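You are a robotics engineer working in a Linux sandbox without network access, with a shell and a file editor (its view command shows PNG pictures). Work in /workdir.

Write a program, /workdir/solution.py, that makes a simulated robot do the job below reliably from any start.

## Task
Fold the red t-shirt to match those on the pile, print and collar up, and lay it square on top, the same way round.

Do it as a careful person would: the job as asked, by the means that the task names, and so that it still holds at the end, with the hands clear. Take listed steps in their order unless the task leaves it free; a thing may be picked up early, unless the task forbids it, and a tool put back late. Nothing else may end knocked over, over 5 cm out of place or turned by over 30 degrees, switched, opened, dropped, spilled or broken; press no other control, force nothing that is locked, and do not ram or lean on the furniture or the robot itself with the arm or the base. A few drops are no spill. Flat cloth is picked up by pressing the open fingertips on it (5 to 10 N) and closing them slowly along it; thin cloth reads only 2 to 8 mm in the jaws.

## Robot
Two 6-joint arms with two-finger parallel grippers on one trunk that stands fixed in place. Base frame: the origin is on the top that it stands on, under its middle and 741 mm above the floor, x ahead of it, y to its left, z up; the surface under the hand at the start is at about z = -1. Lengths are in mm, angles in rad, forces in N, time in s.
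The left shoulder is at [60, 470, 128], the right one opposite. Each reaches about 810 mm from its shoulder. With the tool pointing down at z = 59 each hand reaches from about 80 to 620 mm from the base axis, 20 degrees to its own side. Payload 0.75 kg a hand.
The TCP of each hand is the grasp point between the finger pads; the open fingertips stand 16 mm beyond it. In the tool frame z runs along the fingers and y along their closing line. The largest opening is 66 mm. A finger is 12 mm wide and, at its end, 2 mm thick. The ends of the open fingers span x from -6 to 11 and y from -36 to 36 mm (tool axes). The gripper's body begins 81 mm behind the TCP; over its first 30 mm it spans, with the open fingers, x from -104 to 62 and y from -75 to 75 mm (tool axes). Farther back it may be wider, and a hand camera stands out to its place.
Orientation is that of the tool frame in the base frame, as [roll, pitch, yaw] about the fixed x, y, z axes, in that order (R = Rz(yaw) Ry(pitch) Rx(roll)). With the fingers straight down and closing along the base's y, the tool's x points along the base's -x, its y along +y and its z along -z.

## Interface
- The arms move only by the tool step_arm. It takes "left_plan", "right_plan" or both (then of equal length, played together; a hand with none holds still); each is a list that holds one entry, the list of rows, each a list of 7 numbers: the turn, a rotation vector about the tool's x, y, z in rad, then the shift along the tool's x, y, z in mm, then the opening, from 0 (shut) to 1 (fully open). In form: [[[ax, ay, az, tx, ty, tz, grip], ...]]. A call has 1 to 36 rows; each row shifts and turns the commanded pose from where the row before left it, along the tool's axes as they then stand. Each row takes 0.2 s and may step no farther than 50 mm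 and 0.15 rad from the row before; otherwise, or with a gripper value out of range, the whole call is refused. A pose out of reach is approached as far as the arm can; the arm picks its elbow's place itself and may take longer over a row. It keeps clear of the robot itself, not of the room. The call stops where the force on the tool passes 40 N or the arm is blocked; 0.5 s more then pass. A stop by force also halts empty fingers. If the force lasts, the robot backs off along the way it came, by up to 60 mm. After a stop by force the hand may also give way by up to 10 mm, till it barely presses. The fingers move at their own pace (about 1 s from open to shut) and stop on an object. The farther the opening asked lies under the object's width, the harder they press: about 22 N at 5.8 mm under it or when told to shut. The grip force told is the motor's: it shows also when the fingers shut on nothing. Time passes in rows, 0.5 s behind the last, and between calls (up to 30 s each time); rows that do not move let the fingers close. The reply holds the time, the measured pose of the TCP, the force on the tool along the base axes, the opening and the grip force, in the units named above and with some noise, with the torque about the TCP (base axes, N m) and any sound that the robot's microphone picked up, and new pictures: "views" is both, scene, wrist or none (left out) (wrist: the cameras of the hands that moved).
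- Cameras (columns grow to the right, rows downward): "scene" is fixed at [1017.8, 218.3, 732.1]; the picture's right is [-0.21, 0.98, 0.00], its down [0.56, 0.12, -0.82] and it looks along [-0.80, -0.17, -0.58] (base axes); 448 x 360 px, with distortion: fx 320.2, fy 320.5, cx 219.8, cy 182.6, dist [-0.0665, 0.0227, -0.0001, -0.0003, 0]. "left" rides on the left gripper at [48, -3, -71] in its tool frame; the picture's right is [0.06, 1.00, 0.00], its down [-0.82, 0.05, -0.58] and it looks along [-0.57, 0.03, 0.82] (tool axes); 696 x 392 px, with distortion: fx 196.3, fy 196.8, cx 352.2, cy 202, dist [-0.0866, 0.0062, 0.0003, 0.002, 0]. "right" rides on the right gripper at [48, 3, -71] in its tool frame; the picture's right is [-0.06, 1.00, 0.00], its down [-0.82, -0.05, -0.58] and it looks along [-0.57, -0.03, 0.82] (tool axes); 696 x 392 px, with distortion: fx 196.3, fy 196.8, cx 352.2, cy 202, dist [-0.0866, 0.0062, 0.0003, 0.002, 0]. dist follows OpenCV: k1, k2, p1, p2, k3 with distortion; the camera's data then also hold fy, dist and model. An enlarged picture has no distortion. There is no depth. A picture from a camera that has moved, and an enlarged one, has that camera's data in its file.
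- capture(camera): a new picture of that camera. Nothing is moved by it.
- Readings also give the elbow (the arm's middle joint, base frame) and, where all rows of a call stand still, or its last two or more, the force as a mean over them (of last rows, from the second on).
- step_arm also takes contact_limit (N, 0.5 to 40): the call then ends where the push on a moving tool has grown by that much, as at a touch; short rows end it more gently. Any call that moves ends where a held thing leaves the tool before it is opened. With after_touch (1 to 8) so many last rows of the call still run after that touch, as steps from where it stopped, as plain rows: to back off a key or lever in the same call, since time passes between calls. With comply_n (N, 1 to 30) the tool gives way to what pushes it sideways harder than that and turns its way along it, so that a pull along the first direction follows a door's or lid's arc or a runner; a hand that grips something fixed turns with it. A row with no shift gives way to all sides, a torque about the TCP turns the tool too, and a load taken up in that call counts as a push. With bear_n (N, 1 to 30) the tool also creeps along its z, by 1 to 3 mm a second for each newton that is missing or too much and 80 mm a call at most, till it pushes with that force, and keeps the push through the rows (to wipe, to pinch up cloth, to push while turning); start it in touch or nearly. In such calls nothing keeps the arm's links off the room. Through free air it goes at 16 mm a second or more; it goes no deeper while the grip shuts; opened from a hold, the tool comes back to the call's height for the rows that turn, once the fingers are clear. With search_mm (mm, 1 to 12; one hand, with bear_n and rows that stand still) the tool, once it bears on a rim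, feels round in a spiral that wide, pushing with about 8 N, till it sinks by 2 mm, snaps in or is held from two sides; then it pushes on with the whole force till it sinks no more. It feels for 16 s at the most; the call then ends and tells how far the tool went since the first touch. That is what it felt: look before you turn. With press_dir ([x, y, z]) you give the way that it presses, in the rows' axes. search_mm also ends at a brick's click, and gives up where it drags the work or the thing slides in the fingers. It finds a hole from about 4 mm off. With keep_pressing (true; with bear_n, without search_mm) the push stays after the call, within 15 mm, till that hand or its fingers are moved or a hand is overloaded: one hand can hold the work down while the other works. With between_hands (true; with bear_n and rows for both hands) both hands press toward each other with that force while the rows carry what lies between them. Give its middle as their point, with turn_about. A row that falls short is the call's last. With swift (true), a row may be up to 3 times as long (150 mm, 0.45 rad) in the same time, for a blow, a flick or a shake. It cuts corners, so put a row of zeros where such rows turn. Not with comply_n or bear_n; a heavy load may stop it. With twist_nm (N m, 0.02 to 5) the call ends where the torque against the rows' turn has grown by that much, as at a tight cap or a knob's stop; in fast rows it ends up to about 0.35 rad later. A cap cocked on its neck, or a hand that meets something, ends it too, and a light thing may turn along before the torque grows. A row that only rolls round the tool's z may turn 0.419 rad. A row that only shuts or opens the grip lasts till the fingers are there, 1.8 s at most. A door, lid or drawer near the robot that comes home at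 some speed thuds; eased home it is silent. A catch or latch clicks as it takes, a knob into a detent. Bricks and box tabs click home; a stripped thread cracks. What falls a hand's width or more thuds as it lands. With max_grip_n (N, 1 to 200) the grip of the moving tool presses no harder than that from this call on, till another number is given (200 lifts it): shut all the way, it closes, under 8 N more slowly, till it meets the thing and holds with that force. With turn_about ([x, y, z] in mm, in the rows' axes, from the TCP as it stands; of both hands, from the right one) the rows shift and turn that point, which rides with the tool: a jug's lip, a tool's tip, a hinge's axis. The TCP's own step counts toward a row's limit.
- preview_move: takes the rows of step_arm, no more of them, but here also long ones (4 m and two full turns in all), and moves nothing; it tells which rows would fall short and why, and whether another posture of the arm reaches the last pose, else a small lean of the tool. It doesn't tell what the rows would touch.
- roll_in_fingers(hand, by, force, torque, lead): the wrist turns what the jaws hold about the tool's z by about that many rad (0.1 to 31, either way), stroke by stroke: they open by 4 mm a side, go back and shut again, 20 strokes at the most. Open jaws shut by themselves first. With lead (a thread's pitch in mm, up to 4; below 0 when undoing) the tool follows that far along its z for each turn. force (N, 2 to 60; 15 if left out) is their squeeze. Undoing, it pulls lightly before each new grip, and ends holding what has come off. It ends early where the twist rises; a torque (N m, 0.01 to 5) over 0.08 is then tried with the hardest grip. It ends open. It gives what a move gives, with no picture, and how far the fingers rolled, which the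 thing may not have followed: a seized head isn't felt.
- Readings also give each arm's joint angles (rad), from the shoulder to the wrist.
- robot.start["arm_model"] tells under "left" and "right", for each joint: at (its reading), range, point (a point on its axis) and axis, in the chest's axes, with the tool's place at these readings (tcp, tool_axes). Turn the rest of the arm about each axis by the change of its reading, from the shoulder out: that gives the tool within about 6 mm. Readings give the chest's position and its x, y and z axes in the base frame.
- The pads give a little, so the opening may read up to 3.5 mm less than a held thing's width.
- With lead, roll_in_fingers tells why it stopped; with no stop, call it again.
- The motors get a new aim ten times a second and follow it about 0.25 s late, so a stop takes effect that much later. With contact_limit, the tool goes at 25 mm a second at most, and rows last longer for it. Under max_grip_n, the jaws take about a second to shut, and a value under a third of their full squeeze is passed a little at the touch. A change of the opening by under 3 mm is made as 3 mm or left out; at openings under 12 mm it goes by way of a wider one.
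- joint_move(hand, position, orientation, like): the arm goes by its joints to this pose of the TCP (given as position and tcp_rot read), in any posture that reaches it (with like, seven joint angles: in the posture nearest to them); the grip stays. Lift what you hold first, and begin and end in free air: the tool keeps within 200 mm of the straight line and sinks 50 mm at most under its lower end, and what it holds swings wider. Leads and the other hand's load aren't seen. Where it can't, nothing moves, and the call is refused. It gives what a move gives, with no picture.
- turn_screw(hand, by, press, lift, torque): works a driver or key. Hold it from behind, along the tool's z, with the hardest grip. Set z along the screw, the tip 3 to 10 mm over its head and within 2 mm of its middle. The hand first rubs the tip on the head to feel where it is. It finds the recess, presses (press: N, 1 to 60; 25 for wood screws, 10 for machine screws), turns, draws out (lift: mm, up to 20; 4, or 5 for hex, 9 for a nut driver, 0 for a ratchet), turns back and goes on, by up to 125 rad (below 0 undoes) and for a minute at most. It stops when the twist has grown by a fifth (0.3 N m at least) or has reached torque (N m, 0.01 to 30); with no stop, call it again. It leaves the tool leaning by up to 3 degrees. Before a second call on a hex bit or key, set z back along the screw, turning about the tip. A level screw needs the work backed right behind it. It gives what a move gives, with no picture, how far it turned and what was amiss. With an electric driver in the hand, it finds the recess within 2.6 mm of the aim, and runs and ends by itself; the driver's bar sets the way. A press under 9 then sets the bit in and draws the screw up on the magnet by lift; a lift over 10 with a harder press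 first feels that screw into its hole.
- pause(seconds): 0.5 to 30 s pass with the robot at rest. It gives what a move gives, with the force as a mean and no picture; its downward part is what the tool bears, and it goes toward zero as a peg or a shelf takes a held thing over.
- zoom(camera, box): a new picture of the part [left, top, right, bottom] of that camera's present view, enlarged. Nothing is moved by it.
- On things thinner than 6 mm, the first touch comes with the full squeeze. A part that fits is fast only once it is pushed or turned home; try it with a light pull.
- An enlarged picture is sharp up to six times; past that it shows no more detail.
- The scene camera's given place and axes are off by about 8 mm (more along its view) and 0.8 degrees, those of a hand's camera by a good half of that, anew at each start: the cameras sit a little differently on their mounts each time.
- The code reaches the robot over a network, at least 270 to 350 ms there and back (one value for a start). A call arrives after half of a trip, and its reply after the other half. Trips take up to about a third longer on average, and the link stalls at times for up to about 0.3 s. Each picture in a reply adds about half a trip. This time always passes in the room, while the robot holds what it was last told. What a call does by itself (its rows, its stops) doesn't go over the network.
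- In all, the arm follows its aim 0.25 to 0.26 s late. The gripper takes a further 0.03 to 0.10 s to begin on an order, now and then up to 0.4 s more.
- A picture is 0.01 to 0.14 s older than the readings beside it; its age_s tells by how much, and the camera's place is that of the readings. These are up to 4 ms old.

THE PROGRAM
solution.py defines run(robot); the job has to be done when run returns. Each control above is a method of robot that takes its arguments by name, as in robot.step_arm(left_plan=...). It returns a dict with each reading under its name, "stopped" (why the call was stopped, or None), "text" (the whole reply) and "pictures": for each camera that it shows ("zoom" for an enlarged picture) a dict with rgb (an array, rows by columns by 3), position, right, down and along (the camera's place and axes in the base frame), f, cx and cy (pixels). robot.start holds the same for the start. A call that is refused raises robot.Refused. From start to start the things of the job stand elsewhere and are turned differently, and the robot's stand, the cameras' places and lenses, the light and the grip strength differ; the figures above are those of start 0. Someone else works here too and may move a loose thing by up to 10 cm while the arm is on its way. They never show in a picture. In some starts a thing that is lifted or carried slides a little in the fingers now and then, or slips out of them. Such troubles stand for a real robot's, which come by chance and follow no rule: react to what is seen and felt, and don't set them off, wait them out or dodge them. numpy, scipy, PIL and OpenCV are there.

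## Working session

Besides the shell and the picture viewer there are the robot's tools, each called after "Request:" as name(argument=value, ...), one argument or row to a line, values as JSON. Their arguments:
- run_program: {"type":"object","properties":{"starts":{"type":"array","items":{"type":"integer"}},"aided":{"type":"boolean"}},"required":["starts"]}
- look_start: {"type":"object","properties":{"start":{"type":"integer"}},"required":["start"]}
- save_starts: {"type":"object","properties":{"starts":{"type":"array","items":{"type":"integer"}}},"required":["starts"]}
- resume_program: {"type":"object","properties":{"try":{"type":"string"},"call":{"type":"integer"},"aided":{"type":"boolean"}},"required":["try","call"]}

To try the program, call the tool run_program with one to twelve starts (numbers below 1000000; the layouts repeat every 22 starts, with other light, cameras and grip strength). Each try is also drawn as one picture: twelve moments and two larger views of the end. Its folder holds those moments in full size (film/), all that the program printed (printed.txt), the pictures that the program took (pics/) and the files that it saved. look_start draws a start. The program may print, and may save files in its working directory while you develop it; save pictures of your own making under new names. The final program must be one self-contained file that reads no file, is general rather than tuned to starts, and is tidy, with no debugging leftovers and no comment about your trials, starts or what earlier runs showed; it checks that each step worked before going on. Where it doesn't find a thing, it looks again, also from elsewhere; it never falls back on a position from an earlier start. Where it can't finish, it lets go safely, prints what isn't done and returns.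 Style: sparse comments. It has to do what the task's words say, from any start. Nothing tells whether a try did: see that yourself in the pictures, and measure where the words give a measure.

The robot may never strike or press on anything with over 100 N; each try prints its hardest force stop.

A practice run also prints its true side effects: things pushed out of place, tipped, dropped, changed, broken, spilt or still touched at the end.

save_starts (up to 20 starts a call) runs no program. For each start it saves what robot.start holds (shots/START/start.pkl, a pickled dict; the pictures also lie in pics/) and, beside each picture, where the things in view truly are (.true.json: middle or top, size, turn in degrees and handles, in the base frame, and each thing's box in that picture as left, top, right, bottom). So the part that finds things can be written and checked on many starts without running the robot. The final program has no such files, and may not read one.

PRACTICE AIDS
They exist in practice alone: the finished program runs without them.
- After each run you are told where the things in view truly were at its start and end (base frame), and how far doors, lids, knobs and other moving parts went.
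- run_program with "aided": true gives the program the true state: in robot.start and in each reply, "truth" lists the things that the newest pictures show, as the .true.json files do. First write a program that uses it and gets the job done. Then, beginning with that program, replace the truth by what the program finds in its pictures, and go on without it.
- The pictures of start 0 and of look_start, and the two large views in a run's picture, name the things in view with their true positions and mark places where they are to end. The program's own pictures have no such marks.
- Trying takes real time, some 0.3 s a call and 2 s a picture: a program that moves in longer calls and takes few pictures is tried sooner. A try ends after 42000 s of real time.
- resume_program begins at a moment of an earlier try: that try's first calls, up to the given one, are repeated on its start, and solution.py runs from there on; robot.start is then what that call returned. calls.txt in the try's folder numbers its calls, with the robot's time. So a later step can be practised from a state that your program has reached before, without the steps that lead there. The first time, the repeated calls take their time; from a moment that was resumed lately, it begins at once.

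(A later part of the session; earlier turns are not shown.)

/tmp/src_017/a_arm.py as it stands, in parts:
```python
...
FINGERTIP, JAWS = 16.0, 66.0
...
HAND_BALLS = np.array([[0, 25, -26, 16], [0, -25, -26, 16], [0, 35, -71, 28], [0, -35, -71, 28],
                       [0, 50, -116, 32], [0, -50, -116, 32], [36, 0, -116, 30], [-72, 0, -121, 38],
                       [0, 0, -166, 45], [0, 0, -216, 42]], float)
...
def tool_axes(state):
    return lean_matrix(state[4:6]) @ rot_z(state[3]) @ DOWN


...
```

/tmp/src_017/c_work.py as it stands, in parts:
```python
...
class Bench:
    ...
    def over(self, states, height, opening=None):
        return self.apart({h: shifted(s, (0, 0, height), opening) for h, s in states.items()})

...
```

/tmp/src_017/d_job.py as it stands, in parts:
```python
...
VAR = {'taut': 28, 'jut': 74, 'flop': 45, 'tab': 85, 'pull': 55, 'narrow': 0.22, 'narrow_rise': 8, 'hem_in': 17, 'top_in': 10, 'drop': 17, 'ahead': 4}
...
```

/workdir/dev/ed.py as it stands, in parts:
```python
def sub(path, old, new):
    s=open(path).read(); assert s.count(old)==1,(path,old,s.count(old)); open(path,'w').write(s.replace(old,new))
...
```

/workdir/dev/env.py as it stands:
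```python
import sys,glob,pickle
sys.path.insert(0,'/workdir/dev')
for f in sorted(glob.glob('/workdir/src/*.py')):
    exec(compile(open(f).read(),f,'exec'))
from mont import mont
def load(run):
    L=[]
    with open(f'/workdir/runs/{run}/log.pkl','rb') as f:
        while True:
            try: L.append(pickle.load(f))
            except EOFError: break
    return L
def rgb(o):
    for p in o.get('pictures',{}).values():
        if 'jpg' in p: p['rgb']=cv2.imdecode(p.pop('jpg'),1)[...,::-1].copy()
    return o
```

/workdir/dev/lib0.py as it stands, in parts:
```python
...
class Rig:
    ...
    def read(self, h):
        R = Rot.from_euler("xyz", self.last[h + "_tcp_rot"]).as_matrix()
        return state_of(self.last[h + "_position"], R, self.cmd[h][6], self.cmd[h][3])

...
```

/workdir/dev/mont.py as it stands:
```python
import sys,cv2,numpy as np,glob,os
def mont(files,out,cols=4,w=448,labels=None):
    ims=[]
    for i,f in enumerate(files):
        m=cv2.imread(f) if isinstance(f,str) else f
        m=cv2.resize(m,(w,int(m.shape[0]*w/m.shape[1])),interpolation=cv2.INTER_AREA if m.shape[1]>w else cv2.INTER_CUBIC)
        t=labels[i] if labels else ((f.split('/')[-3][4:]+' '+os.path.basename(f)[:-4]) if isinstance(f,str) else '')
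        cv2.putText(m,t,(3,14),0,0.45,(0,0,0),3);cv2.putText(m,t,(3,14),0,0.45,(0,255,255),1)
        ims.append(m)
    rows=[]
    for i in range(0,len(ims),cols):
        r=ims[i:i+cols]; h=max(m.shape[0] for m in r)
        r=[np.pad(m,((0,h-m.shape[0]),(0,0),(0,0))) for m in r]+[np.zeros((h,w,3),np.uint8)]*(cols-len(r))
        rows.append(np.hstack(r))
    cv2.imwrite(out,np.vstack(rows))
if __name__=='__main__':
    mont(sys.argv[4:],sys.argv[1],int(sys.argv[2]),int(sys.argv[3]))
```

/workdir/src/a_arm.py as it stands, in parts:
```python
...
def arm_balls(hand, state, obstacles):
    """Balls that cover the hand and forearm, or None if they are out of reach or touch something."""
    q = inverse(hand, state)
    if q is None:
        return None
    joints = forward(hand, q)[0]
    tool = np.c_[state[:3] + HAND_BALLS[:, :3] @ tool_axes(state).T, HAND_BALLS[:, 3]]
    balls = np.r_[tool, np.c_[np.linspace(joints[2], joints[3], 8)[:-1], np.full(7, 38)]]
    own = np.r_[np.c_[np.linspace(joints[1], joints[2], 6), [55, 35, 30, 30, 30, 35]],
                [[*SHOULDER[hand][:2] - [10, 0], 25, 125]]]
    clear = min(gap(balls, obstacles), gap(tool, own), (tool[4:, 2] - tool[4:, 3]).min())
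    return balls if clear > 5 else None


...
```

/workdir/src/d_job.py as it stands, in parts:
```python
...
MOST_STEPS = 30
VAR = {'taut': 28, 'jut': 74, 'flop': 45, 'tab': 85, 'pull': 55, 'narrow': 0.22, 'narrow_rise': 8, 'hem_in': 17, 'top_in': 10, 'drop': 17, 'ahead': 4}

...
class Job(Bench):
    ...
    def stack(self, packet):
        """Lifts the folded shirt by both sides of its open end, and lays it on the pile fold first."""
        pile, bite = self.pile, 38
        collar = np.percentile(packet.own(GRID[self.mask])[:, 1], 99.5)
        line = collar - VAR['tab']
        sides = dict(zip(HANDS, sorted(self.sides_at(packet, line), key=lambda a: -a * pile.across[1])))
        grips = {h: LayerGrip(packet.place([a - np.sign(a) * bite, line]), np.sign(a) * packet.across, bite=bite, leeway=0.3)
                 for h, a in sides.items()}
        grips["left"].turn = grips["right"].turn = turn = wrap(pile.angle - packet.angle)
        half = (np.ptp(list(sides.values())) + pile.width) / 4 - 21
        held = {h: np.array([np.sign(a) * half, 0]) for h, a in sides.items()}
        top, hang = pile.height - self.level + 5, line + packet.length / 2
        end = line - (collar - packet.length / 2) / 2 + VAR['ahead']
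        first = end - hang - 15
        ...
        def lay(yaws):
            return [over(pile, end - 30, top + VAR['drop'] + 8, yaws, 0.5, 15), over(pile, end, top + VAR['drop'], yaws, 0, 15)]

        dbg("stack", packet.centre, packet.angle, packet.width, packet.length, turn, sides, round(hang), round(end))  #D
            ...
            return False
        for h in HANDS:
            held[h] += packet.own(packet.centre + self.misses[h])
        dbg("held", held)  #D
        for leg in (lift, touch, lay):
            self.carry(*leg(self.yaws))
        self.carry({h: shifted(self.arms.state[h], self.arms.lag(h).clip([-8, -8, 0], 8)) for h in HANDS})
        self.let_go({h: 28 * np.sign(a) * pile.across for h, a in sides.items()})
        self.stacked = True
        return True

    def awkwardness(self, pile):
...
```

```bash
cd /workdir && cat src/z_dbg.py && cat dev/build.py && cat dev/e5.py && cat dev/ed.py && cat dev/all6.sh && ls dev runs | head -100
```

```text
# ======================= development only
import os, pickle, time, traceback, inspect
_log, _t0, _n, _vf = [], time.time(), [0], [None]
np.set_printoptions(suppress=True, linewidth=200)


def dbg(*a):
    if _vf[0] is None:
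        print(*a)
    else:
        print(*a, file=_vf[0], flush=True)


def dbg_move(arms, hands, n):
    o = arms.reply
    known = ("t:", "left_", "right_", "chest", "left joints allow", "right joints allow")
    who = [f.function for f in inspect.stack(0)[2:6] if f.function not in ("move", "travel", "run")][:2]
    dbg(f"[{_n[0]}] {'<'.join(who)} t={o['t']} real={time.time() - _t0:.0f} rows={n}", 
        *[l[:110] for l in o["text"].split("\n") if not l.startswith(known)],
        *[f"| {h[0]} {arms.state[h][:3].round().astype(int)} e{(arms.measured(h) - arms.state[h])[:3].round().astype(int)} F{np.round(o[h + '_force']).astype(int)} w{o[h + '_gripper_width']}" for h in hands])


def dbg_why(arms, stops, start):
    for i, stop in enumerate(stops):
        for row in arms.path([stop], start=start):
            if not arms.fits(row):
                bad = [h + (" ik" if inverse(h, row[h]) is None else " hit") for h in HANDS if arm_balls(h, row[h], arms.obstacles) is None]
                return f"stop {i} {bad or 'each other'} " + str({h: row[h].round(1).tolist()[:6] for h in HANDS})
        start = row
    return "hover"


def truth(name="red t-shirt"):
    for n, what, kw, o in _log[::-1]:
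        for x in o.get("truth", []):
            if x["name"] == name:
                return x


def mosaic(views, height):
    acc, ws = np.zeros(GRID.shape[:2] + (3,)), np.zeros(GRID.shape[:2])
    for v in views:
        rgb, clear, one, steep = v.from_above(height, v.data["rgb"], v.clear, np.ones_like(v.grey))
        w = ((clear > .99) + 1e-4 * (one > .99)) * np.clip(steep, 0, 1) ** 14
        acc += rgb * w[..., None]; ws += w
    return (acc / (ws[..., None] + 1e-30)).astype(np.uint8)[..., ::-1].copy()


def dbg_map(name, views, height, masks=(), lines=(), points=()):
    im = cv2.resize(mosaic(views, height), None, fx=2, fy=2, interpolation=cv2.INTER_CUBIC)
    px = lambda p: np.round(((np.asarray(p)[..., :2] - CORNER) / CELL * 2 + .5)[..., ::-1]).astype(np.int32)
    for m, col in zip(masks, [(0, 255, 0), (255, 128, 0), (255, 255, 255)]):
        cs = cv2.findContours(m.astype(np.uint8), cv2.RETR_LIST, cv2.CHAIN_APPROX_NONE)[0]
        cv2.polylines(im, [c * 2 for c in cs], True, col, 1)
    for l in lines:
        if isinstance(l, Box):
            l = l.place(np.array([[0, 1], [1, 1], [1, -1], [-1, -1], [-1, 1], [0, 1], [0, .7]]) * [l.width / 2, l.length / 2])
        cv2.polylines(im, [px(l)], True, (255, 255, 0), 1)
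    for p in points:
        cv2.circle(im, tuple(map(int, px(p))), 4, (0, 255, 255), 1)
    for x in range(-100, 750, 100):
        for y in range(-700, 750, 100):
            cv2.drawMarker(im, tuple(map(int, px([x, y]))), (0, 0, 0) if x and y else (255, 0, 0), cv2.MARKER_CROSS, 5, 1)
    if _vf[0] is not None:
        cv2.imwrite(f"m{_n[0]:03d}_{name}.jpg", im)
    return im


class _Spy:
    def __init__(self, robot):
        self.robot, self.start = robot, robot.start
        self.keep("start", {}, robot.start)

    def keep(self, what, kw, o):
        o = dict(o)
        o["pictures"] = {c: {**{k: v for k, v in p.items() if k != "rgb"}, "jpg": cv2.imencode(".png", p["rgb"][..., ::-1])[1]} for c, p in o.get("pictures", {}).items()}
        _log.append((_n[0], what, kw, o))
        with open("log.pkl", "ab") as f:
            pickle.dump(_log[-1], f)

    def __getattr__(self, what):
        if what == "Refused":
            return self.robot.Refused
        def call(**kw):
            _n[0] += 1
            o = getattr(self.robot, what)(**kw)
            self.keep(what, kw, o)
            return o
        return call


def dbg_keep(name, value):
    if _vf[0] is not None:
        with open("log.pkl", "ab") as f:
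            pickle.dump((_n[0], name, value, {}), f)


_done = []


def dbg_job(job):
    if _vf[0] is None:
        return
    VAR.update(globals().get("VARS", {}).get(int(os.getcwd().split("start")[-1]), {}))
    for name in "shake_out draw_in spread_out turn_over fold_side fold_in_half stack shove".split():
        def wrapped(*a, f=getattr(job, name), name=name, **k):
            _done.append(name.replace("fold_", "").split("_out")[0].split("_over")[0] + "!")
            if f(*a, **k):
                _done[-1] = _done[-1][:-1]
                return True
            _done.pop()
            return False
        setattr(job, name, wrapped)
    globals().get("tweak", lambda job: None)(job)


def dbg_enough(job):
    return time.time() - _t0 > VAR.get("limit", 3600) and job.folds < VAR.get("least", 2) or time.time() - _t0 > VAR.get("limit", 3600) + 1200


def dbg_end(job):
    job.arms.run([{"left": job.arms.state["left"], "right": job.arms.state["right"]}], views="both")
    print(*_done, job.arms.reply["t"])


_run = globals().get("run")


def run(robot):
    _vf[0] = open("verbose.txt", "w")
    try:
        (globals().get("experiment") or _run)(_Spy(robot))
    except Exception:
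        dbg(traceback.format_exc())
        print("CRASH", traceback.format_exc().splitlines()[-1][:200])
    print(f"real {time.time() - _t0:.0f} s")
import sys,re,glob
"""python3 dev/build.py [final | experiment file]"""
arg=sys.argv[1] if len(sys.argv)>1 else None
parts=[open(f).read().rstrip('\n')+'\n' for f in sorted(glob.glob('/workdir/src/[a-y]_*.py'))]
src='\n\n'.join(parts)
if arg=='final':
    src=''.join(l for l in src.splitlines(True) if not l.rstrip().endswith('#D'))
else:
    if arg: src+='\n\n'+open(arg).read()
    src+=open('/workdir/src/z_dbg.py').read()
compile(src,'solution.py','exec')
open('/workdir/solution.py','w').write(src)
print(len(src.splitlines()),'lines')
VARS = {}
def sub(path, old, new):
    s=open(path).read(); assert s.count(old)==1,(path,old,s.count(old)); open(path,'w').write(s.replace(old,new))
def block(path, first, upto, new):
    s=open(path).read(); a=s.index(first); b=s.index(upto,a+1) if upto else len(s); open(path,'w').write(s[:a]+new+s[b:])
A,B,C,D=['/workdir/src/'+n for n in('a_arm.py','b_see.py','c_work.py','d_job.py')]
cd /workdir; python3 dev/t6.py 110 111 113 114 116 117 119 121 2>&1 | cut -c1-250 > /tmp/o1 & python3 dev/t6.py 122 123 128 129 14 16 5 61 2>&1 | cut -c1-250 > /tmp/o2; wait; cat /tmp/o1 /tmp/o2
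dev:
all6.sh
ba.py
ba2.py
ba_006_start10.pkl
ba_006_start15.pkl
ba_006_start17.pkl
ba_006_start2.pkl
ba_006_start39.pkl
ba_006_start54.pkl
ba_006_start76.pkl
ba_006_start8.pkl
build.py
cache.pkl
cam.py
e1.py
e2.py
e3.py
e4.py
e5.py
e6.py
e7.py
ed.py
ends.py
env.py
fake.py
lib0.py
looks.py
mk.py
mont.py
pics.py
q1.py
q2.py
q3.py
q4.py
s14.pkl
show.py
spread13.pkl
stages.py
stands.py
t1.py
t2.py
t3.py
t4.py
t5.py
t6.py
t7.py
t8.py
tr.py
tr2.py
widths.py

runs:
003_start13
004_start0
005_start10
005_start17
005_start32
005_start8
006_start10
006_start15
006_start17
006_start2
006_start39
006_start54
006_start76
006_start8
007_start14
007_start16
007_start5
007_start61
008_start110
008_start111
008_start113
008_start114
008_start116
008_start117
008_start119
008_start121
008_start122
008_start123
008_start128
008_start129
009_start113
009_start114
009_start116
009_start119
009_start121
009_start128
009_start14
009_start61
010_start10
010_start113
010_start119
010_start121
010_start123
010_start14
010_start15
010_start2
011_start10
```

```bash
cd /workdir && cat dev/q4.py && python3 dev/q4.py 017 552 555 558 563 564 565 566 567 569 571 2>&1 | cut -c1-220 | head -80
```

```text
"""neck and hem against the hands' line in the half fold and the stack"""
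exec(open('/workdir/dev/env.py').read())
import re
I=lambda a:str(np.round(a).astype(int).tolist()).replace(' ','')
for s in sys.argv[2:]:
    r=f'{int(sys.argv[1]):03d}_start{s}'; L={n:o for n,w,k,o in load(r) if o}; txt=open(f'runs/{r}/verbose.txt').read(); out=[]; F=None
    for l in txt.splitlines():
        m=re.match(r'\[(\d+)\] (\S+)',l)
        if l.startswith(('fold_in_half','stack')): out.append('\n   '+l[:5])
        if not m: continue
        t=[t for t in L[int(m[1])].get('truth',[]) if t['name']=='red t-shirt']
        if m[2] in('carry<fold_in_half','carry<stack'):
            P=np.array([list(map(float,x.split())) for x in re.findall(r'\| [lr] \[([^\]]+)\]',l)])+[list(map(float,x.split())) for x in re.findall(r' e\[([^\]]+)\]',l)]
            F=Box(P.mean(0)[:2],angle_of(P[0]-P[1])+np.pi/2); z=P.mean(0)[2]
        elif F is None or not m[2].startswith('tour'): continue
        if not t: continue
        t=t[0]; N=np.array(t['neck']); H=np.array(t['own_corners'])[:2].mean(0); u=np.sort(F.own(np.array(t['corners'])[:,:2])[:,1])
        out.append(f"z{z:.0f} n{I([F.own(N[:2])[1],N[2]])} h{F.own(H[:2])[1]:.0f}"+(f" {I(u)} top{t['top_z']:.0f}" if m[2][0]=='t' else '')+' |')
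        if m[2][0]=='t': F=None
    print(s,*out)
print({k:v for k,v in t.items()} if isinstance(t,dict) else t)
552 
   fold_ z214 n[4,222] h291 | z22 n[5,38] h1 | z22 n[25,-4] h1 [-200,-182,17,28] top38 | 
   stack z200 n[76,150] h48 | z90 n[84,74] h60 | z49 n[74,38] h55 | z56 n[72,38] h54 | z56 n[73,38] h54 [-134,-133,80,83] top78 |
555 
   fold_ z214 n[6,222] h295 | z16 n[-5,37] h-20 | z16 n[32,1] h-21 [-209,-205,21,38] top44 | 
   stack z226 n[51,170] h20 | z94 n[65,73] h30 | z55 n[55,41] h23 | z56 n[54,41] h23 | z56 n[58,41] h23 [-161,-149,46,75] top86 |
558 
   fold_ z214 n[-7,223] h282 | z18 n[-9,33] h-12 | z18 n[35,-4] h-13 [-201,-201,30,32] top32 | 
   stack z233 n[65,191] h27 | z90 n[71,82] h31 | z52 n[51,37] h24 | z52 n[51,37] h24 | z52 n[52,37] h25 [-166,-149,61,78] top76 |
563 
   fold_ z220 n[-11,224] h281 | z20 n[-9,32] h-17 | z20 n[42,7] h-17 [-200,-193,26,33] top46 | 
   stack z226 n[-80,193] h-26 | z98 n[-85,101] h-31 | z58 n[-78,41] h-25 | z58 n[-78,41] h-26 | z58 n[-81,41] h-25 [-75,-66,148,161] top85 |
564 
   fold_ z211 n[4,222] h299 | z18 n[7,33] h-12 | z18 n[30,1] h-15 [-199,-198,21,43] top39 | 
   stack z227 n[46,185] h19 | z90 n[55,77] h23 | z50 n[46,48] h16 | z52 n[44,48] h16 | z52 n[47,48] h16 [-171,-143,59,73] top77 |
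565 
   fold_ z210 n[8,218] h290 | z17 n[11,29] h-13 | z17 n[24,2] h-14 [-215,-181,15,35] top36 | 
   stack z207 n[69,154] h39 | z86 n[79,66] h52 | z44 n[77,35] h45 | z51 n[77,35] h45 | z51 n[79,34] h45 [-144,-134,83,84] top74 |
566 
   fold_ z216 n[-13,218] h287 | z18 n[-8,43] h-13 | z18 n[46,-1] h-13 [-206,-181,31,38] top34 | 
   stack z226 n[64,177] h21 | z92 n[66,76] h29 | z52 n[63,41] h25 | z54 n[60,41] h22 | z54 n[65,43] h24 [-168,-145,66,77] top73 |
567 
   fold_ z210 n[-2,221] h285 | z14 n[6,29] h-14 | z14 n[26,-6] h-15 [-194,-188,22,37] top50 | 
   stack z214 n[69,162] h34 | z90 n[81,72] h36 | z48 n[71,35] h33 | z48 n[69,38] h34 | z48 n[71,38] h35 [-144,-134,74,79] top86 |
569 
   fold_ z219 n[14,220] h296 | z21 n[2,31] h-15 | z21 n[23,-4] h-17 [-205,-198,26,32] top38 | 
   stack z213 n[70,155] h34 | z96 n[82,77] h47 | z52 n[76,38] h41 | z58 n[77,38] h41 | z58 n[78,38] h42 [-143,-133,80,93] top80 |
571 
   fold_ z216 n[14,217] h282 | z18 n[22,24] h6 | z18 n[25,2] h7 [-191,-188,6,28] top42 | 
   stack z206 n[62,156] h45 | z92 n[74,84] h60 | z54 n[70,41] h51 | z54 n[71,41] h50 | z54 n[74,41] h51 [-140,-136,62,67] top83 |
[{'name': 'red t-shirt', 'centre': [336.0, 344.0, 55.0], 'corners': [[460.0, 291.0, 59.0], [398.0, 483.0, 55.0], [206.0, 407.0, 58.0], [278.0, 206.0, 58.0]], 'top_z': 82.0, 'own_corners': [[259.0, 276.0, 49.0], [249.0, 3
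```

```bash
cd /workdir && cat dev/tr.py | head -40; python3 dev/tr.py 017 552 555 558 563 564 566 569 571 2>&1 | cut -c1-200 | head -80
```

```text
"""python3 dev/tr.py run starts : true corners at each stage"""
exec(open('/workdir/dev/env.py').read())
import re
I=lambda a:str(np.round(a).astype(int).tolist()).replace(' ','')
for s in sys.argv[2:]:
    r=f'{int(sys.argv[1]):03d}_start{s}'; L=load(r); txt=open(f'runs/{r}/verbose.txt').read()
    who={int(m[1]):m[2] for m in re.finditer(r'^\[(\d+)\] (\S+)',txt,re.M)}
    stage={}; cur=''; goal=None; G={}
    for l in txt.splitlines():
        w=l.split()[0] if l.split() else ''
        if w in('shake_out','spread_out','turn_over','fold_side','fold_in_half','stack'): cur=w
        if w=='turn_over':
            m=re.search(r'\[ *([-\d.]+) +([-\d.]+) *\] ([-\d.]+)',l); a=np.radians(float(m[3])); goal=Flank([float(m[1]),float(m[2])],a,np.sign(a))
        m=re.match(r'\[(\d+)\]',l)
        if m: stage[int(m[1])]=cur; G[int(m[1])]=goal
    looks={int(m[1]) for m in re.finditer(r'^look (\d+)',txt,re.M)}
    print('==',s); pile=None; seen=set()
    for n,w,k,o in L:
        T=o.get('truth',[]) if o else []
        P=[t for t in T if 'fold' in t['name']]
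        if P: p=max(P,key=lambda t:t['centre'][2]); pile=Box(p['centre'][:2],np.radians(p['yaw']+90)); pz=p['centre'][2]+10.5
        t=[t for t in T if t['name']=='red t-shirt']
        if not t or G.get(n) is None or stage[n] not in os.environ.get('ST','turn_over fold_side fold_in_half stack'): continue
        if not (n in looks and stage[n] not in seen or stage[n] in os.environ.get('ALL','-') and 'carry' in who[n]): continue
        if n in looks: seen={stage[n]}
        t=t[0]; pts=np.array(t['own_corners']+[t['neck']])
        f=pile if stage[n]=='stack' else G[n]; z0=pz if stage[n]=='stack' else pz-42
        print(n,stage[n][:9],*[I([*f.own(p[:2]),p[2]-z0]) for p in pts],'top',round(t['top_z']-z0),*([I(f.own(np.array(t['corners'])[:,:2]))] if stage[n] in('stack','fold_in_half') else []))
== 552
45 turn_over [-242,-26,2] [-30,2,10] [-118,364,8] [-354,340,2] [-99,437,2] top 28
54 fold_side [-135,-13,20] [-47,1,10] [-134,358,12] [-61,360,30] [-118,438,2] top 32
65 fold_in_h [-128,260,12] [-50,276,6] [-101,332,4] [-154,360,18] [-101,242,2] top 44 [[-186,241],[-194,458],[17,463],[15,252]]
88 stack [-50,105,4] [42,70,6] [-12,22,6] [-73,3,12] [-12,107,2] top 42 [[110,-107],[106,107],[-100,123],[-100,-95]]
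== 555
54 turn_over [-243,-12,2] [-47,5,16] [-115,377,14] [-337,352,16] [-93,451,2] top 34
63 fold_side [-156,-5,18] [-67,3,16] [-130,370,12] [-55,357,26] [-112,448,2] top 38
74 fold_in_h [-115,270,10] [-46,282,6] [-107,296,14] [-113,341,22] [-79,223,4] top 46 [[-156,236],[-168,462],[33,461],[23,215]]
89 stack [-52,79,10] [24,54,8] [-35,52,12] [-51,3,20] [-13,102,2] top 46 [[111,-106],[99,89],[-96,119],[-93,-117]]
== 558
45 turn_over [-262,-7,6] [-30,0,18] [-107,376,14] [-359,363,4] [-93,454,2] top 34
54 fold_side [-133,-3,16] [-47,-5,18] [-118,367,14] [-55,372,36] [-107,448,2] top 36
65 fold_in_h [-107,291,16] [-33,288,6] [-24,343,10] [-162,351,22] [-79,241,2] top 38 [[-182,246],[-178,478],[24,477],[24,244]]
88 stack [-38,69,18] [46,63,6] [64,12,8] [-90,2,10] [-13,94,2] top 40 [[118,-109],[97,118],[-114,104],[-84,-124]]
== 563
53 turn_over [-248,-6,2] [-32,10,14] [-98,378,20] [-315,325,2] [-123,458,4] top 26
72 fold_side [-43,13,8] [-127,8,18] [-55,340,20] [-109,382,6] [-110,461,4] top 40
83 fold_in_h [-35,312,6] [-125,302,8] [-79,402,18] [-57,370,6] [-100,247,10] top 48 [[25,489],[-186,485],[-176,260],[16,263]]
114 stack [-31,67,6] [61,62,6] [6,-36,14] [-14,15,4] [38,119,2] top 46 [[-112,-99],[97,-129],[114,97],[-77,122]]
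== 564
54 turn_over [-254,-4,2] [-32,7,20] [-117,366,14] [-349,358,4] [-95,461,2] top 34
63 fold_side [-121,7,22] [-52,2,22] [-132,355,12] [-66,365,32] [-113,454,2] top 42
74 fold_in_h [-108,295,16] [-37,287,10] [-91,336,6] [-129,392,14] [-94,245,6] top 44 [[-170,254],[-194,474],[6,475],[14,233]]
97 stack [-28,72,10] [53,63,10] [-6,21,6] [-50,-30,12] [-6,99,10] top 40 [[114,-95],[92,121],[-94,114],[-99,-116]]
== 566
45 turn_over [-242,-4,2] [-21,24,14] [-86,403,8] [-347,359,6] [-91,467,2] top 42
54 fold_side [-109,4,18] [-45,19,14] [-98,399,6] [-40,370,38] [-102,462,2] top 50
65 fold_in_h [-98,294,8] [-46,309,8] [-92,359,8] [-174,367,18] [-92,240,2] top 36 [[-169,238],[-184,482],[16,483],[12,269]]
88 stack [-34,77,12] [28,61,14] [-10,9,4] [-108,-5,16] [-26,112,4] top 34 [[104,-108],[85,104],[-104,130],[-97,-117]]
== 569
54 turn_over [-263,-1,2] [-31,-2,18] [-128,359,12] [-325,376,12] [-66,450,2] top 42
63 fold_side [-138,3,14] [-51,-3,16] [-143,350,8] [-67,381,16] [-93,448,2] top 42
74 fold_in_h [-131,294,8] [-64,295,8] [-143,342,22] [-100,331,12] [-83,255,2] top 44 [[-198,249],[-206,473],[-5,484],[-11,248]]
97 stack [-40,84,8] [46,73,8] [-38,28,16] [0,47,10] [5,114,2] top 44 [[-101,-91],[99,-111],[80,126],[-105,122]]
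== 571
45 turn_over [-239,-11,2] [-37,5,18] [-113,372,20] [-329,336,8] [-97,446,2] top 36
54 fold_side [-137,-5,16] [-61,1,18] [-122,366,18] [-72,358,26] [-106,441,2] top 38
65 fold_in_h [-119,280,12] [-54,287,16] [-98,362,14] [-132,370,16] [-96,264,4] top 44 [[-196,281],[-183,476],[17,484],[14,264]]
88 stack [-44,91,10] [30,78,14] [-14,6,12] [-50,1,10] [-12,107,2] top 44 [[-95,-103],[108,-107],[97,100],[-117,96]]
```

```bash
cd /workdir && cat dev/ends.py && NOP=1 python3 dev/ends.py 017 4 380 552 555 558 563 564 566 569 571
```

```text
"""python3 dev/ends.py run cols width starts.. : packet before the stack and the pile after it"""
exec(open('/workdir/dev/env.py').read())
import re
ims=[];labs=[]
def crop(f,c,r=170):
    im=cv2.copyMakeBorder(cv2.imread(f),200,200,200,200,cv2.BORDER_CONSTANT); i,j=((np.array(c)-CORNER)/CELL*2).astype(int)+200; k=int(r/CELL*2)
    return im[i-k:i+k,j-k:j+k]
for s in sys.argv[4:]:
    d=f'/workdir/runs/{int(sys.argv[1]):03d}_start{s}'; txt=open(d+'/verbose.txt').read()
    n=None
    for l in txt.splitlines():
        m=re.match(r'look (\d+) .*pile \[ *([-\d.]+) +([-\d.]+)',l)
        if m: n,p=int(m[1]),(float(m[2]),float(m[3]))
        m=re.match(r'stack \[ *([-\d.]+) +([-\d.]+)',l)
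        if m and not os.environ.get('NOP'): ims.append(crop(f'{d}/m{n:03d}_look.jpg',(float(m[1]),float(m[2])))); labs.append(f'{s} {n}')
        if l.startswith('TOP'): ims.append(crop(f'{d}/m{n:03d}_end.jpg',p)); labs.append(f'{s} {n} end'); print(s,l)
mont(ims,'/workdir/pics/a.png',int(sys.argv[2]),int(sys.argv[3]),labs)
552 TOP [3. 5.] 214 205 1.0 72.0 [ 7. 44.] [  2.   9. -14.   5.]
555 TOP [ 2. -6.] 209 204 3.0 70.0 [ 6. 45.] [ 1.  5. -4. -6.]
558 TOP [ 3. -0.] 215 226 7.0 68.0 [ 4. 37.] [ 7. 11.  5.  8.]
563 TOP [ 3. -2.] 214 230 0.0 66.0 [ 5. 12.] [-1.  4.  2. -1.]
564 TOP [ 4. -1.] 215 219 6.0 70.0 [-1. 39.] [ 2. 13. -0. 11.]
566 TOP [-1. -4.] 207 222 4.0 66.0 [-7. 43.] [6. 4. 3. 2.]
569 TOP [0. 4.] 212 205 -1.0 64.0 [15. 47.] [  5.   5. -12.   4.]
571 TOP [-3.  0.] 217 198 4.0 74.0 [ 8. 34.] [12.  2. -9. -9.]
```

View /workdir/pics/a.png

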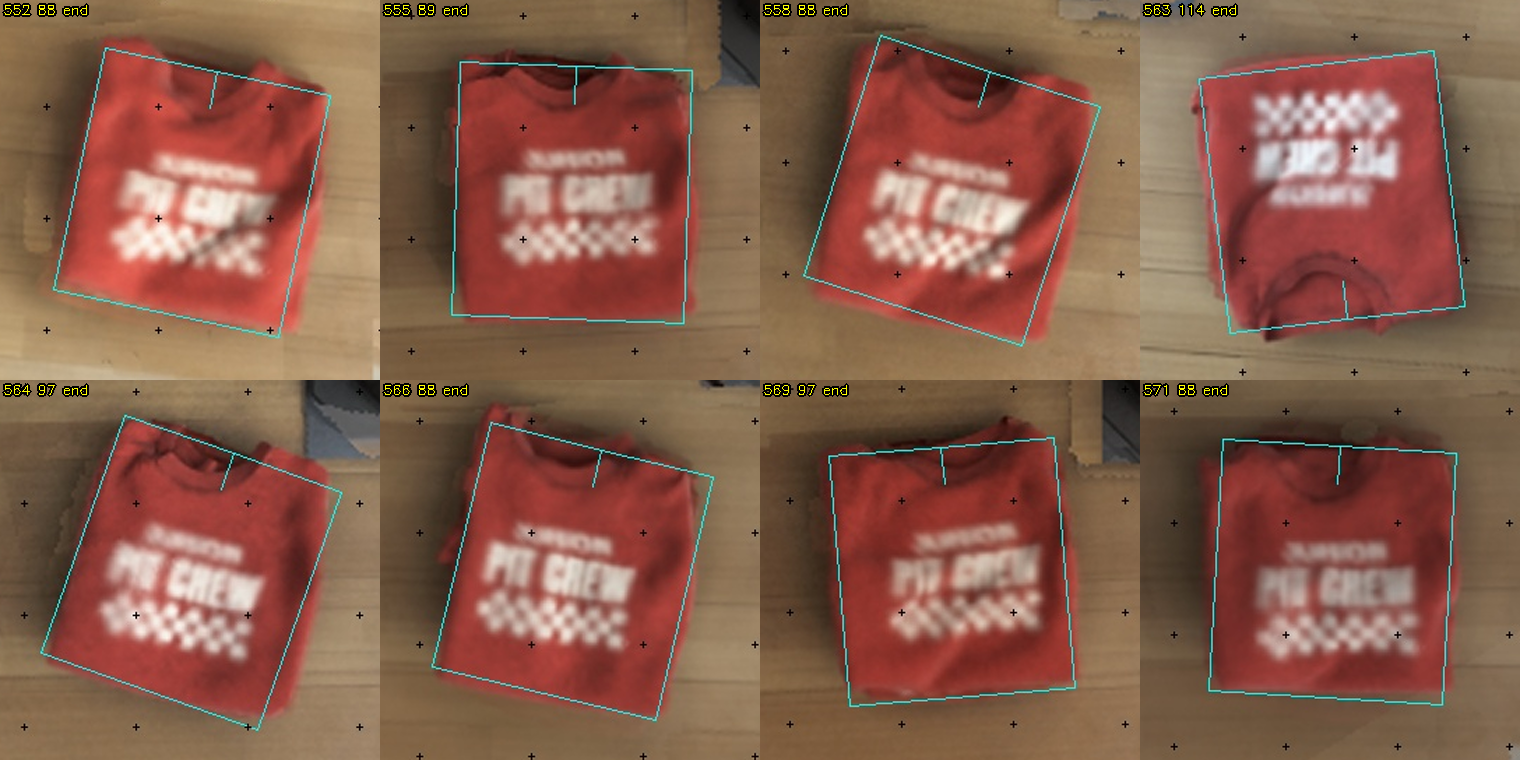

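```bash
cd /workdir && cat > /tmp/p1.py <<'EOF'
exec(open('/workdir/dev/ed.py').read())
sub(D,"'jut': 74, 'flop': 45, 'tab': 85,","'jut': 98, 'flop': 45, 'hang': 148,")
sub(D,"""        line = collar - VAR['tab']
""","""        line = VAR['hang'] - packet.length / 2
""")
sub(D,"""            return [over(pile, end - 30, top + VAR['drop'] + 8, yaws, 0.5, 15), over(pile, end, top + VAR['drop'], yaws, 0, 15)]
""","""            return [over(pile, end + 4, top + VAR['drop'] + 10, yaws, 0.5, 15), over(pile, end, top + VAR['drop'], yaws, 0.2, 15)]
""")
sub(D,"""        self.stacked = True
        return True
""","""        self.stacked, self.mask = True, np.zeros_like(self.mask)
        return True
""")
sub(A,"""    tool = np.c_[state[:3] + HAND_BALLS[:, :3] @ tool_axes(state).T, HAND_BALLS[:, 3]]
""","""    tool = HAND_BALLS.copy()
    tool[:4, 1] += np.sign(tool[:4, 1]) * JAWS / 2 * max(state[6] - 0.62, 0)
    tool[:, :3] = state[:3] + tool[:, :3] @ tool_axes(state).T
""")
EOF
python3 /tmp/p1.py; grep -n "shove\|refus\|would meet\|out of reach" runs/017_start569/verbose.txt | cut -c1-330 | tail -20; cat dev/t6.py
```

```text
21:shove {'left': array([292.68981905,  89.21860768,   7.29659188,  -1.10482277,  -0.15725247,   0.3126846 ,   1.        ])} 118 56 [271. 262.] -165.0
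22:[15] shove<wrapped t=59.2 real=111 rows=10 | l [317  40  87] e[ 1  4 -3] F[-5 10 -1] w66.0 | r [ 260 -480  290] e[-1  1 -3] F[ 0  1 -5] w66.0
23:[16] shove<wrapped t=63.9 real=117 rows=16 | l [265 119  87] e[  3   5 -16] F[ 0 -1 -4] w66.0
108:shove {'left': array([283.70872148, 382.14588273,   7.29659188,   1.8018633 ,   0.08015569,  -0.34069791,   1.        ])} 43 0 [260. 236.] -178.0
109:[75] shove<wrapped t=298.8 real=2164 rows=16 stops so far: 1, the hardest at 46 N | l [271 436  87] e[ 0 -1  5] F[0 0 3] w66.0 | r [ 260 -480  290] e[1 0 0] F[3 0 4] w64.5
110:[76] shove<wrapped t=303.6 real=2169 rows=16 stops so far: 1, the hardest at 46 N | l [309 375  87] e[-4 -1 -3] F[ 1 -1 -3] w66.0
138:shove {'left': array([227.32892409, 347.72950246,   7.29659188,   1.65422317,   0.01666602,  -0.1993044 ,   1.        ])} 59 28 [274. 185.] -164.0
139:[98] shove<wrapped t=381.5 real=2779 rows=16 stops so far: 1, the hardest at 46 N | l [223 403  87] e[0 2 3] F[ 4 -1  2] w66.0 | r [ 260 -480  290] e[0 0 0] F[2 0 3] w64.2
140:[99] shove<wrapped t=383.7 real=2781 rows=16 left hand out of reach, approached as far as the arm can: row 3 (row 3: the arm would meet the robot's body; s stops so far: 1, the hardest at 46 N | l [210 308  87] e[ 12  90 -39] F[0 0 2] w66.0
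141:SETBACK a move ended early: out of reach
146:shove {'left': array([224.36981608, 351.2667825 ,   7.29659188,   1.63676988,   0.00659257,  -0.09978245,   1.        ])} 61 32 [269. 183.] -165.0
147:[103] shove<wrapped t=400.2 real=2799 rows=16 stops so far: 1, the hardest at 46 N | l [221 406  87] e[ 1 -1  2] F[0 0 2] w66.0 | r [ 260 -480  290] e[ 0 -2  2] F[3 0 2] w64.2
148:[104] shove<wrapped t=402.4 real=2801 rows=16 left hand out of reach, approached as far as the arm can: row 3 (row 3: the arm would meet the robot's body; s stops so far: 1, the hardest at 46 N | l [205 312  87] e[ 16  89 -39] F[1 1 3] w66.0
149:SETBACK a move ended early: out of reach
154:shove {'left': array([225.04552165, 353.33830125,   7.29659188,   1.63676988,   0.00659257,  -0.09978245,   1.        ])} 61 31 [269. 185.] -165.0
155:[108] shove<wrapped t=418.5 real=2819 rows=16 stops so far: 1, the hardest at 46 N | l [221 408  87] e[ 0 -2  2] F[-1  0  3] w66.0 | r [ 260 -480  290] e[ 1 -2  1] F[2 1 3] w64.2
156:[109] shove<wrapped t=420.9 real=2821 rows=16 left hand out of reach, approached as far as the arm can: row 3 (row 3: the arm would meet the robot's body; s stops so far: 1, the hardest at 46 N | l [206 314  87] e[ 17  89 -41] F[0 2 2] w66.0
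157:SETBACK a move ended early: out of reach
"""plan all steps on ideal shapes"""
exec(open('/workdir/dev/env.py').read()); exec(open('/workdir/dev/fake.py').read())
C=pickle.load(open('/workdir/dev/cache.pkl','rb'))
dbg_move=lambda *a:None; dbg_map=lambda *a:None
Job.check_unmoved=lambda *a:None
def box(d):
    b=Box([0,0],0); b.print=np.zeros(2); vars(b).update(d); return b
def poly(P):
    m=np.zeros(GRID.shape[:2],np.uint8); cv2.fillPoly(m,[np.round((np.array(P)-CORNER)/CELL)[:,::-1].astype(np.int32)],1); return m>0
last=[None]; _dbg=dbg
LANES=[]
def dbg(*a):
    if a[0] in('shake_out','spread_out','turn_over','fold_in_half'): LANES.append(a if a[0]!='turn_over' else (a[0],)+a[2:])
    if a[0]=='shove': last[0]=a[4],np.radians(a[5])
    if a[0]=='no plan' and len(a)>2 or '-v' in sys.argv: _dbg(*a)
def moved(j,at=None):
    p=Box(*last[0],j.pile.width,j.pile.length); p.height=j.pile.height; p.mask=j.pile.mask; p.print=p.centre; j.set_pile(p); R.append('push')
Job.look=moved
class NoView:
    ink=cloth=clear=None
    def from_above(self,h,*l): return [np.zeros(GRID.shape[:2],np.float32)]*(len(l)+1)
Job.pictures=lambda j:[NoView()]
for k,c in C.items():
    if [a for a in sys.argv[1:] if a!='-v'] and k not in sys.argv[1:]: continue
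    t=time.time()
    j=Job(Fake(c['start'])); j.level=j.floor=c['level']; j.table=box(c['table']); j.walled=c['pile']['centre'][1]<0; j.views=[]; j.fixed=np.r_[STAND_BALLS,[[*j.table.place([0,j.table.length/2+10+1e5]),0,1e5]]] if c['pile']['centre'][1]<0 else STAND_BALLS; j.set_pile(box(c['pile'])); j.mask=c['mask']; j.ink=0*j.mask; j.home=Box(j.pile.centre,j.pile.angle)
    far=lambda a: flank_of(j.mask,fit_box(j.mask,a),-side); R=[]; ok=lambda n,v: R.append(n if v else n.upper()+'-FAILS')
    side=SIDE[j.hands[0]]; LANES.clear()
    j.clear_folding_place(); ok('shake',j.shake_out(c['pair'],False))
    l=LANES[0]; l=Flank(l[1],np.radians(l[2]),side)
    j.mask=poly(l.place([(-172,0),(172,0),(172,215),(245,300),(225,320),(-225,320),(-245,300),(-172,215)]))
    ok('spread',any(j.spread_out(f) for f in flanks(j.mask)))
    l=LANES[-1]; n=l[3]; l=Flank(l[1],np.radians(l[2]),side)
    H=np.array([(62,0),(225,85),(200,165),(160,160),(172,n)]); m=poly(l.place(np.r_[H,H[::-1]*[-1,1]]))
    for name,ink in (('turnUP',1),('turnDOWN',0)):
        j.mask=m; j.ink=ink*1.0*(poly(l.place([[-80,110],[80,110],[80,140],[-80,140]]))|poly(l.place([[-80,160],[80,160],[80,190],[-80,190]]))); F=[far(l.angle+np.pi)]
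        j.clear_folding_place(); ok(name,F and j.turn_over(F[0]))
    g=j.folding_place(); g=Flank(g.place([30,0]),g.angle,g.handed); j.mask=poly(g.place([[-30,0],[-30,412],[-110,465],[-235,465],[-435,338],[-383,258],[-345,290],[-345,0]])); j.ink=1.0*poly(g.place([[-252,280],[-92,280],[-92,350],[-252,350]]))
    ok('again',j.turn_over(far(g.angle)))
    g=j.folding_place(); g=Flank(g.place([70,0]),g.angle,g.handed)
    j.mask=poly(g.place([[-75,0],[-75,442],[-110,465],[-235,465],[-435,338],[-383,258],[-345,290],[-345,0]]))
    ok('side',j.fold_side(far(g.angle)))
    j.mask=poly(g.place([[-70,0],[-70,440],[-110,465],[-235,465],[-275,440],[-275,0]]))
    j.ink=0*j.ink; ok('unstrip',j.turn_over(far(g.angle)))
    ok('half',any(j.fold_in_half(fit_box(j.mask,side*np.pi/2),hs,0) for hs in (j.hands,)))
    e=LANES[-1][-2]-70
    j.mask=poly(g.place([[-70,e],[-70,e+240],[-275,e+240],[-275,e]]))
    j.collar_way=g.angle+np.pi; ok('unpack',any(j.shake_out(p,True) for p in j.tip_pairs()[:2]))
    j.shove_until(j.awkwardness,30)
    P,PA,AW=j.pile.centre,j.pile.angle,j.awkwardness(j.pile)
    ok('stack',j.stack(fit_box(j.mask,-side*np.pi/2)))
    pile=j.pile; ways = {h: SIDE[h] * np.sign(pile.across[1]) for h in HANDS}
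    ok('off',j.shake_out({h: (pile.place([way * (pile.width / 2 - 30), pile.length / 2 - 40]), unit(way * pile.across + pile.up)) for h, way in ways.items()},True))
    j.mask=j.mask&False; j.stacked=True
    j.shove_until(j.misplacement,32,both_ways=False)
    print('#####',k,j.home.centre.round(),*[(l[1].round().astype(int).tolist(),*map(int,l[2:5 if l[0][1] in 'pu' else 4])) for l in LANES[:3]],e+55,round(reach(j.hands[0],g.place([-87,e+50]))),*R,P.round(),round(np.degrees(PA)),round(AW),round(j.misplacement(j.pile)),j.arms.reply['t'],round(time.time()-t),flush=True)
```

```bash
cd /workdir && grep -v "^\[" runs/017_start560/verbose.txt | cut -c1-260 | head -60; cat dev/fake.py; cat dev/stands.py; cat dev/env.py
```

```text
calibration 2558 [1.3 2.2 4. ] -1.1
calibration 2624 [1.1 2.1 3.2] -1.6
calibration 2471 [1.1 2.  3.1] -2.5
stale views []
look 11 area 28125.0 pile [162. 227.] -170.0 204 220 36 [ -1. -58.]
felt {'left': np.float64(-0.4), 'right': np.float64(0.6)}
shove {'left': array([ 43.40256769, 233.18003739,   7.55624295,  -2.96162343,   0.34434722,   0.06264975,   1.        ])} 57 32 [221. 232.] -181.0
look 22 area 29800.0 pile [234. 237.] -174.0 205 223 36 [ -1. -58.]
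pairs [(33, [172.0, -35.0], [285.0, -225.0]), (2, [85.0, -92.0], [285.0, -225.0]), (-13, [172.0, -35.0], [158.0, -240.0])]
shake_out [ 97.5 -67.5] -0.0 90 190
plan 0.83 19 ["stop 10 ['left hit'] {'left': [387.5, 150.0, 9.6, -1.6, 0.0, 0.0], 'right': [387.5, -285.0, 9.6, 1.6, 0.0, 0.0]}"] {'left': [174.77, -51.85, -2.44, -0.65, 0.24, -0.18, 0.72], 'right': [270.22, -216.6, -2.44, 2.62, -0.26, 0.15, 0.72]}
look 33 area 102818.75 pile [234. 237.] -174.0 205 222 36 [ -1. -57.]
spread_out [ 90.  -37.5] -0.0 330 147 279
plan 0.16 0 [] {'left': [144.11, 72.41, -2.44, -1.57, 0.06, -0.0, 0.62], 'right': [152.82, -205.02, -2.44, -1.57, 0.06, -0.0, 0.62]}
look 43 area 115256.25 pile [234. 237.] -174.0 205 222 36 [ -1. -57.]
box 0 [253. -49.] 182.0 337 348 ink 10543.75 far {'corner': [428.75, 122.19], 'angle': 3.13, 'width': 330.29, 'length': 374.76, 'whole': 0.0}
turn_over -49 [ 210. -405.] 102.0 248 55 443 429
no plan (1456, [('right', [400.0, 80.0], 26), ('left', [117.0, 73.0], 56)]) 
   [ 0.2 -0.1] stop 1 ['left hit'] {'left': [79.0, 15.0, 115.6, 1.3, 0.0, -0.0], 'right': [436.2, 21.0, 115.6, 1.6, 0.1, 0.3]} 
   [-0.1 -0.4] stop 1 ['left hit'] {'left': [79.6, 17.2, 115.6, 1.0, 0.0, -0.0], 'right': [436.2, 18.8, 115.6, 1.3, 0.2, 0.3]} 
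   [-0.4 -0.4] stop 1 ['left hit'] {'left': [79.6, 17.2, 115.6, 1.0, 0.0, -0.0], 'right': [436.1, 16.3, 115.6, 1.0, 0.2, 0.3]} 
   [-0.1 -3.5] stop 1 ['left hit'] {'left': [91.8, 62.2, 53.6, -2.1, -0.0, -0.2], 'right': [425.6, 56.0, 53.6, 1.3, 0.1, 0.4]}
turn_over -49 [ 210. -405.] 102.0 248 20 443 429
no plan (1456, [('right', [400.0, 80.0], 26), ('left', [117.0, 73.0], 56)]) 
   [ 0.2 -0.1] stop 1 ['left hit'] {'left': [79.0, 15.0, 115.6, 1.3, 0.0, -0.0], 'right': [436.2, 21.0, 115.6, 1.6, 0.1, 0.3]} 
   [-0.1 -0.4] stop 1 ['left hit'] {'left': [79.6, 17.2, 115.6, 1.0, 0.0, -0.0], 'right': [436.2, 18.8, 115.6, 1.3, 0.2, 0.3]} 
   [-0.4 -0.4] stop 1 ['left hit'] {'left': [79.6, 17.2, 115.6, 1.0, 0.0, -0.0], 'right': [436.1, 16.3, 115.6, 1.0, 0.2, 0.3]} 
   [-0.1 -3.5] stop 1 ['left hit'] {'left': [91.8, 62.2, 53.6, -2.1, -0.0, -0.2], 'right': [425.6, 56.0, 53.6, 1.3, 0.1, 0.4]}
turn_over -49 [ 210. -405.] 102.0 248 -20 443 429
no plan (1456, [('right', [400.0, 80.0], 26), ('left', [117.0, 73.0], 56)]) 
   [ 0.2 -0.1] stop 1 ['left hit'] {'left': [79.0, 15.0, 115.6, 1.3, 0.0, -0.0], 'right': [436.2, 21.0, 115.6, 1.6, 0.1, 0.3]} 
   [-0.1 -0.4] stop 1 ['left hit'] {'left': [79.6, 17.2, 115.6, 1.0, 0.0, -0.0], 'right': [436.2, 18.8, 115.6, 1.3, 0.2, 0.3]} 
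   [-0.4 -0.4] stop 1 ['left hit'] {'left': [79.6, 17.2, 115.6, 1.0, 0.0, -0.0], 'right': [436.1, 16.3, 115.6, 1.0, 0.2, 0.3]} 
   [-0.1 -3.5] stop 1 ['left hit'] {'left': [91.8, 62.2, 53.6, -2.1, -0.0, -0.2], 'right': [425.6, 56.0, 53.6, 1.3, 0.1, 0.4]}
pairs [(-91, [52.0, 12.0], [162.0, -262.0]), (-116, [130.0, 110.0], [162.0, -262.0]), (-151, [52.0, 12.0], [232.0, -252.0])]
shake_out [ 97.5 -67.5] -0.0 90 284
no plan (3756, [('left', [69.0, 16.0], 23), ('right', [172.0, -248.0], 164)]) 
   [-1.6  1.6] stop 10 ['left hit'] {'left': [387.5, 150.0, 9.6, -1.6, 0.0, 0.0], 'right': [387.5, -285.0, 9.6, 1.6, 0.0, 0.0]}
draw_in [ 162.5 -262.5] [ 380. -220.]
plan 0.16 0 [] {'right': [171.6, -248.14, -2.44, 1.01, 0.16, 0.25, 0.72]}
look 52 area 93775.0 pile [234. 237.] -174.0 205 222 36 [ -1. -57.]
spread_out [ 90.  -37.5] -0.0 330 142 287
plan 0.04 0 [] {'left': [418.31, 95.01, -2.44, 1.57, -0.06, 0.0, 0.62], 'right': [415.73, -197.98, -2.44, -1.57, -0.06, 0.0, 0.62]}
REGRIP {'left': np.float64(-1.0), 'right': np.float64(0.0)}
look 66 area 113812.5 pile [234. 237.] -174.0 205 222 36 [ -1. -57.]
box 0 [247. -49.] 188.0 341 338 ink 10406.25 far {'corner': [393.49, 137.9], 'angle': 3.27, 'width': 326.49, 'length': 352.67, 'whole': 0.0}
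pairs [(-173, [120.0, 112.0], [70.0, -105.0]), (-181, [55.0, 2.0], [260.0, -250.0]), (-185, [120.0, 112.0], [260.0, -250.0])]
shake_out [ 97.5 -67.5] -0.0 90 204
no plan (2148, [('left', [128.0, 97.0], 27), ('right', [87.0, -103.0], 174)]) 
   [-2.4  1.6] stop 10 ['left hit'] {'left': [387.5, 150.0, 9.6, -2.4, 0.0, 0.0], 'right': [387.5, -285.0, 9.6, 1.6, 0.0, 0.0]} 
   [-2.1  1.8] stop 10 ['left hit'] {'left': [387.5, 150.0, 9.6, -2.1, 0.0, 0.0], 'right': [387.5, -285.0, 9.6, 1.8, 0.0, 0.0]}
draw_in [  70. -105.] [ 380. -180.]
plan 0.32 0 [] {'right': [86.83, -102.61, -2.44, 0.14, 0.2, 0.03, 0.72]}
look 75 area 79318.75 pile [233. 237.] -174.0 205 222 36 [ -1. -57.]
pairs [(210, [352.0, 125.0], [432.0, -260.0]), (206, [110.0, -40.0], [432.0, -260.0]), (181, [175.0, 18.0], [432.0, -260.0])]
shake_out [ 97.5 -67.5] -0.0 90 370
plan 1.43 34 ["stop 10 ['left hit'] {'left': [387.5, 150.0, 9.6, -1.3, 0.0, 0.0], 'right': [387.5, -285.0, 9.6, 1.6, 0.0, 0.0]}"] {'left': [349.66, 108.24, -2.44, -0.95, 0.0, 0.0, 0.72], 'right': [416.06, -255.69, -2.44, 2.89, -0.29, 0.08, 0.72]}
look 86 area 122425.0 pile [234. 237.] -174.0 205 223 36 [ -1. -57.]
pairs [(285, [95.0, 65.0], [410.0, -285.0]), (220, [178.0, 65.0], [410.0, -285.0]), (150, [95.0, 65.0], [178.0, -262.0])]
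shake_out [ 97.5 -67.5] -0.0 90 420
"""A stand-in robot: follows rows exactly, checks their limits, replays pictures of nothing."""
class Fake:
    class Refused(Exception): pass
    def __init__(self, start):
        self.start = start; self.t = 0; self.o = dict(start)
        self.pose = {h: (np.array(start[h + "_position"], float), Rotation.from_euler("xyz", start[h + "_tcp_rot"]).as_matrix()) for h in HANDS}
    def step_arm(self, **kw):
        o = dict(self.o, stopped=None, text="", pictures={})
        k = 3 if kw.get("swift") else 1
        for h in HANDS:
            if h + "_plan" not in kw: continue
            p, R = self.pose[h]
            for r in kw[h + "_plan"][0]:
                assert np.linalg.norm(r[:3]) <= .15 * k and np.linalg.norm(r[3:6]) <= 50 * k, r
                p = p + R @ r[3:6]; R = R @ Rotation.from_rotvec(r[:3]).as_matrix()
                q = inverse(h, state_of(h, p + 16 * R[:, 2], R, 0))
                if q is None: print("OUT OF REACH", h, state_of(h, p + 16 * R[:, 2], R, 0).round(2), np.round(o[h + "_joint angles"], 2))
                else: m = -SIDE[h]; o[h + "_joint angles"] = list(np.insert(q * [m, 1, 1, m, 1, m], 2, 0))
            self.pose[h] = p, R; n = len(kw[h + "_plan"][0])
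            o[h + "_position"] = list(p); o[h + "_tcp_rot"] = list(Rotation.from_matrix(R).as_euler("xyz")); o[h + "_gripper_width"] = max(3, r[6] * 66)
        self.t += n * .2 + .85; o["t"] = round(self.t, 1); self.o = o
        return o
import json,glob,collections,pickle,numpy as np
T=collections.defaultdict(lambda:collections.defaultdict(list))
def add(s,things):
    P=[t for t in things if 'fold' in t['name']]; S=[t for t in things if t['name']=='red t-shirt']
    if not P or not S: return
    p=max(P,key=lambda t:t['centre'][2]); v=np.array(p['centre'][:2]+S[0]['centre'][:2])
    for k in T[s%22]:
        if abs(np.array(k)-v).max()<22: break
    else: k=tuple(map(int,v))
    if s not in T[s%22][k]: T[s%22][k].append(s)
for f in glob.glob('shots/*/pics/000_scene.true.json'): add(int(f.split('/')[1]),json.load(open(f))['things'])
for d in glob.glob('runs/*/log.pkl'):
    try: add(int(d.split('start')[1].split('/')[0]),pickle.load(open(d,'rb'))[3]['truth'])
    except Exception as e: pass
for k in sorted(T): print(k,*[f'{p}x{len(v)}:{max(v)}'.replace(' ','') for p,v in T[k].items()])
import sys,glob,pickle
sys.path.insert(0,'/workdir/dev')
for f in sorted(glob.glob('/workdir/src/*.py')):
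    exec(compile(open(f).read(),f,'exec'))
from mont import mont
def load(run):
    L=[]
    with open(f'/workdir/runs/{run}/log.pkl','rb') as f:
        while True:
            try: L.append(pickle.load(f))
            except EOFError: break
    return L
def rgb(o):
    for p in o.get('pictures',{}).values():
        if 'jpg' in p: p['rgb']=cv2.imdecode(p.pop('jpg'),1)[...,::-1].copy()
    return o
```

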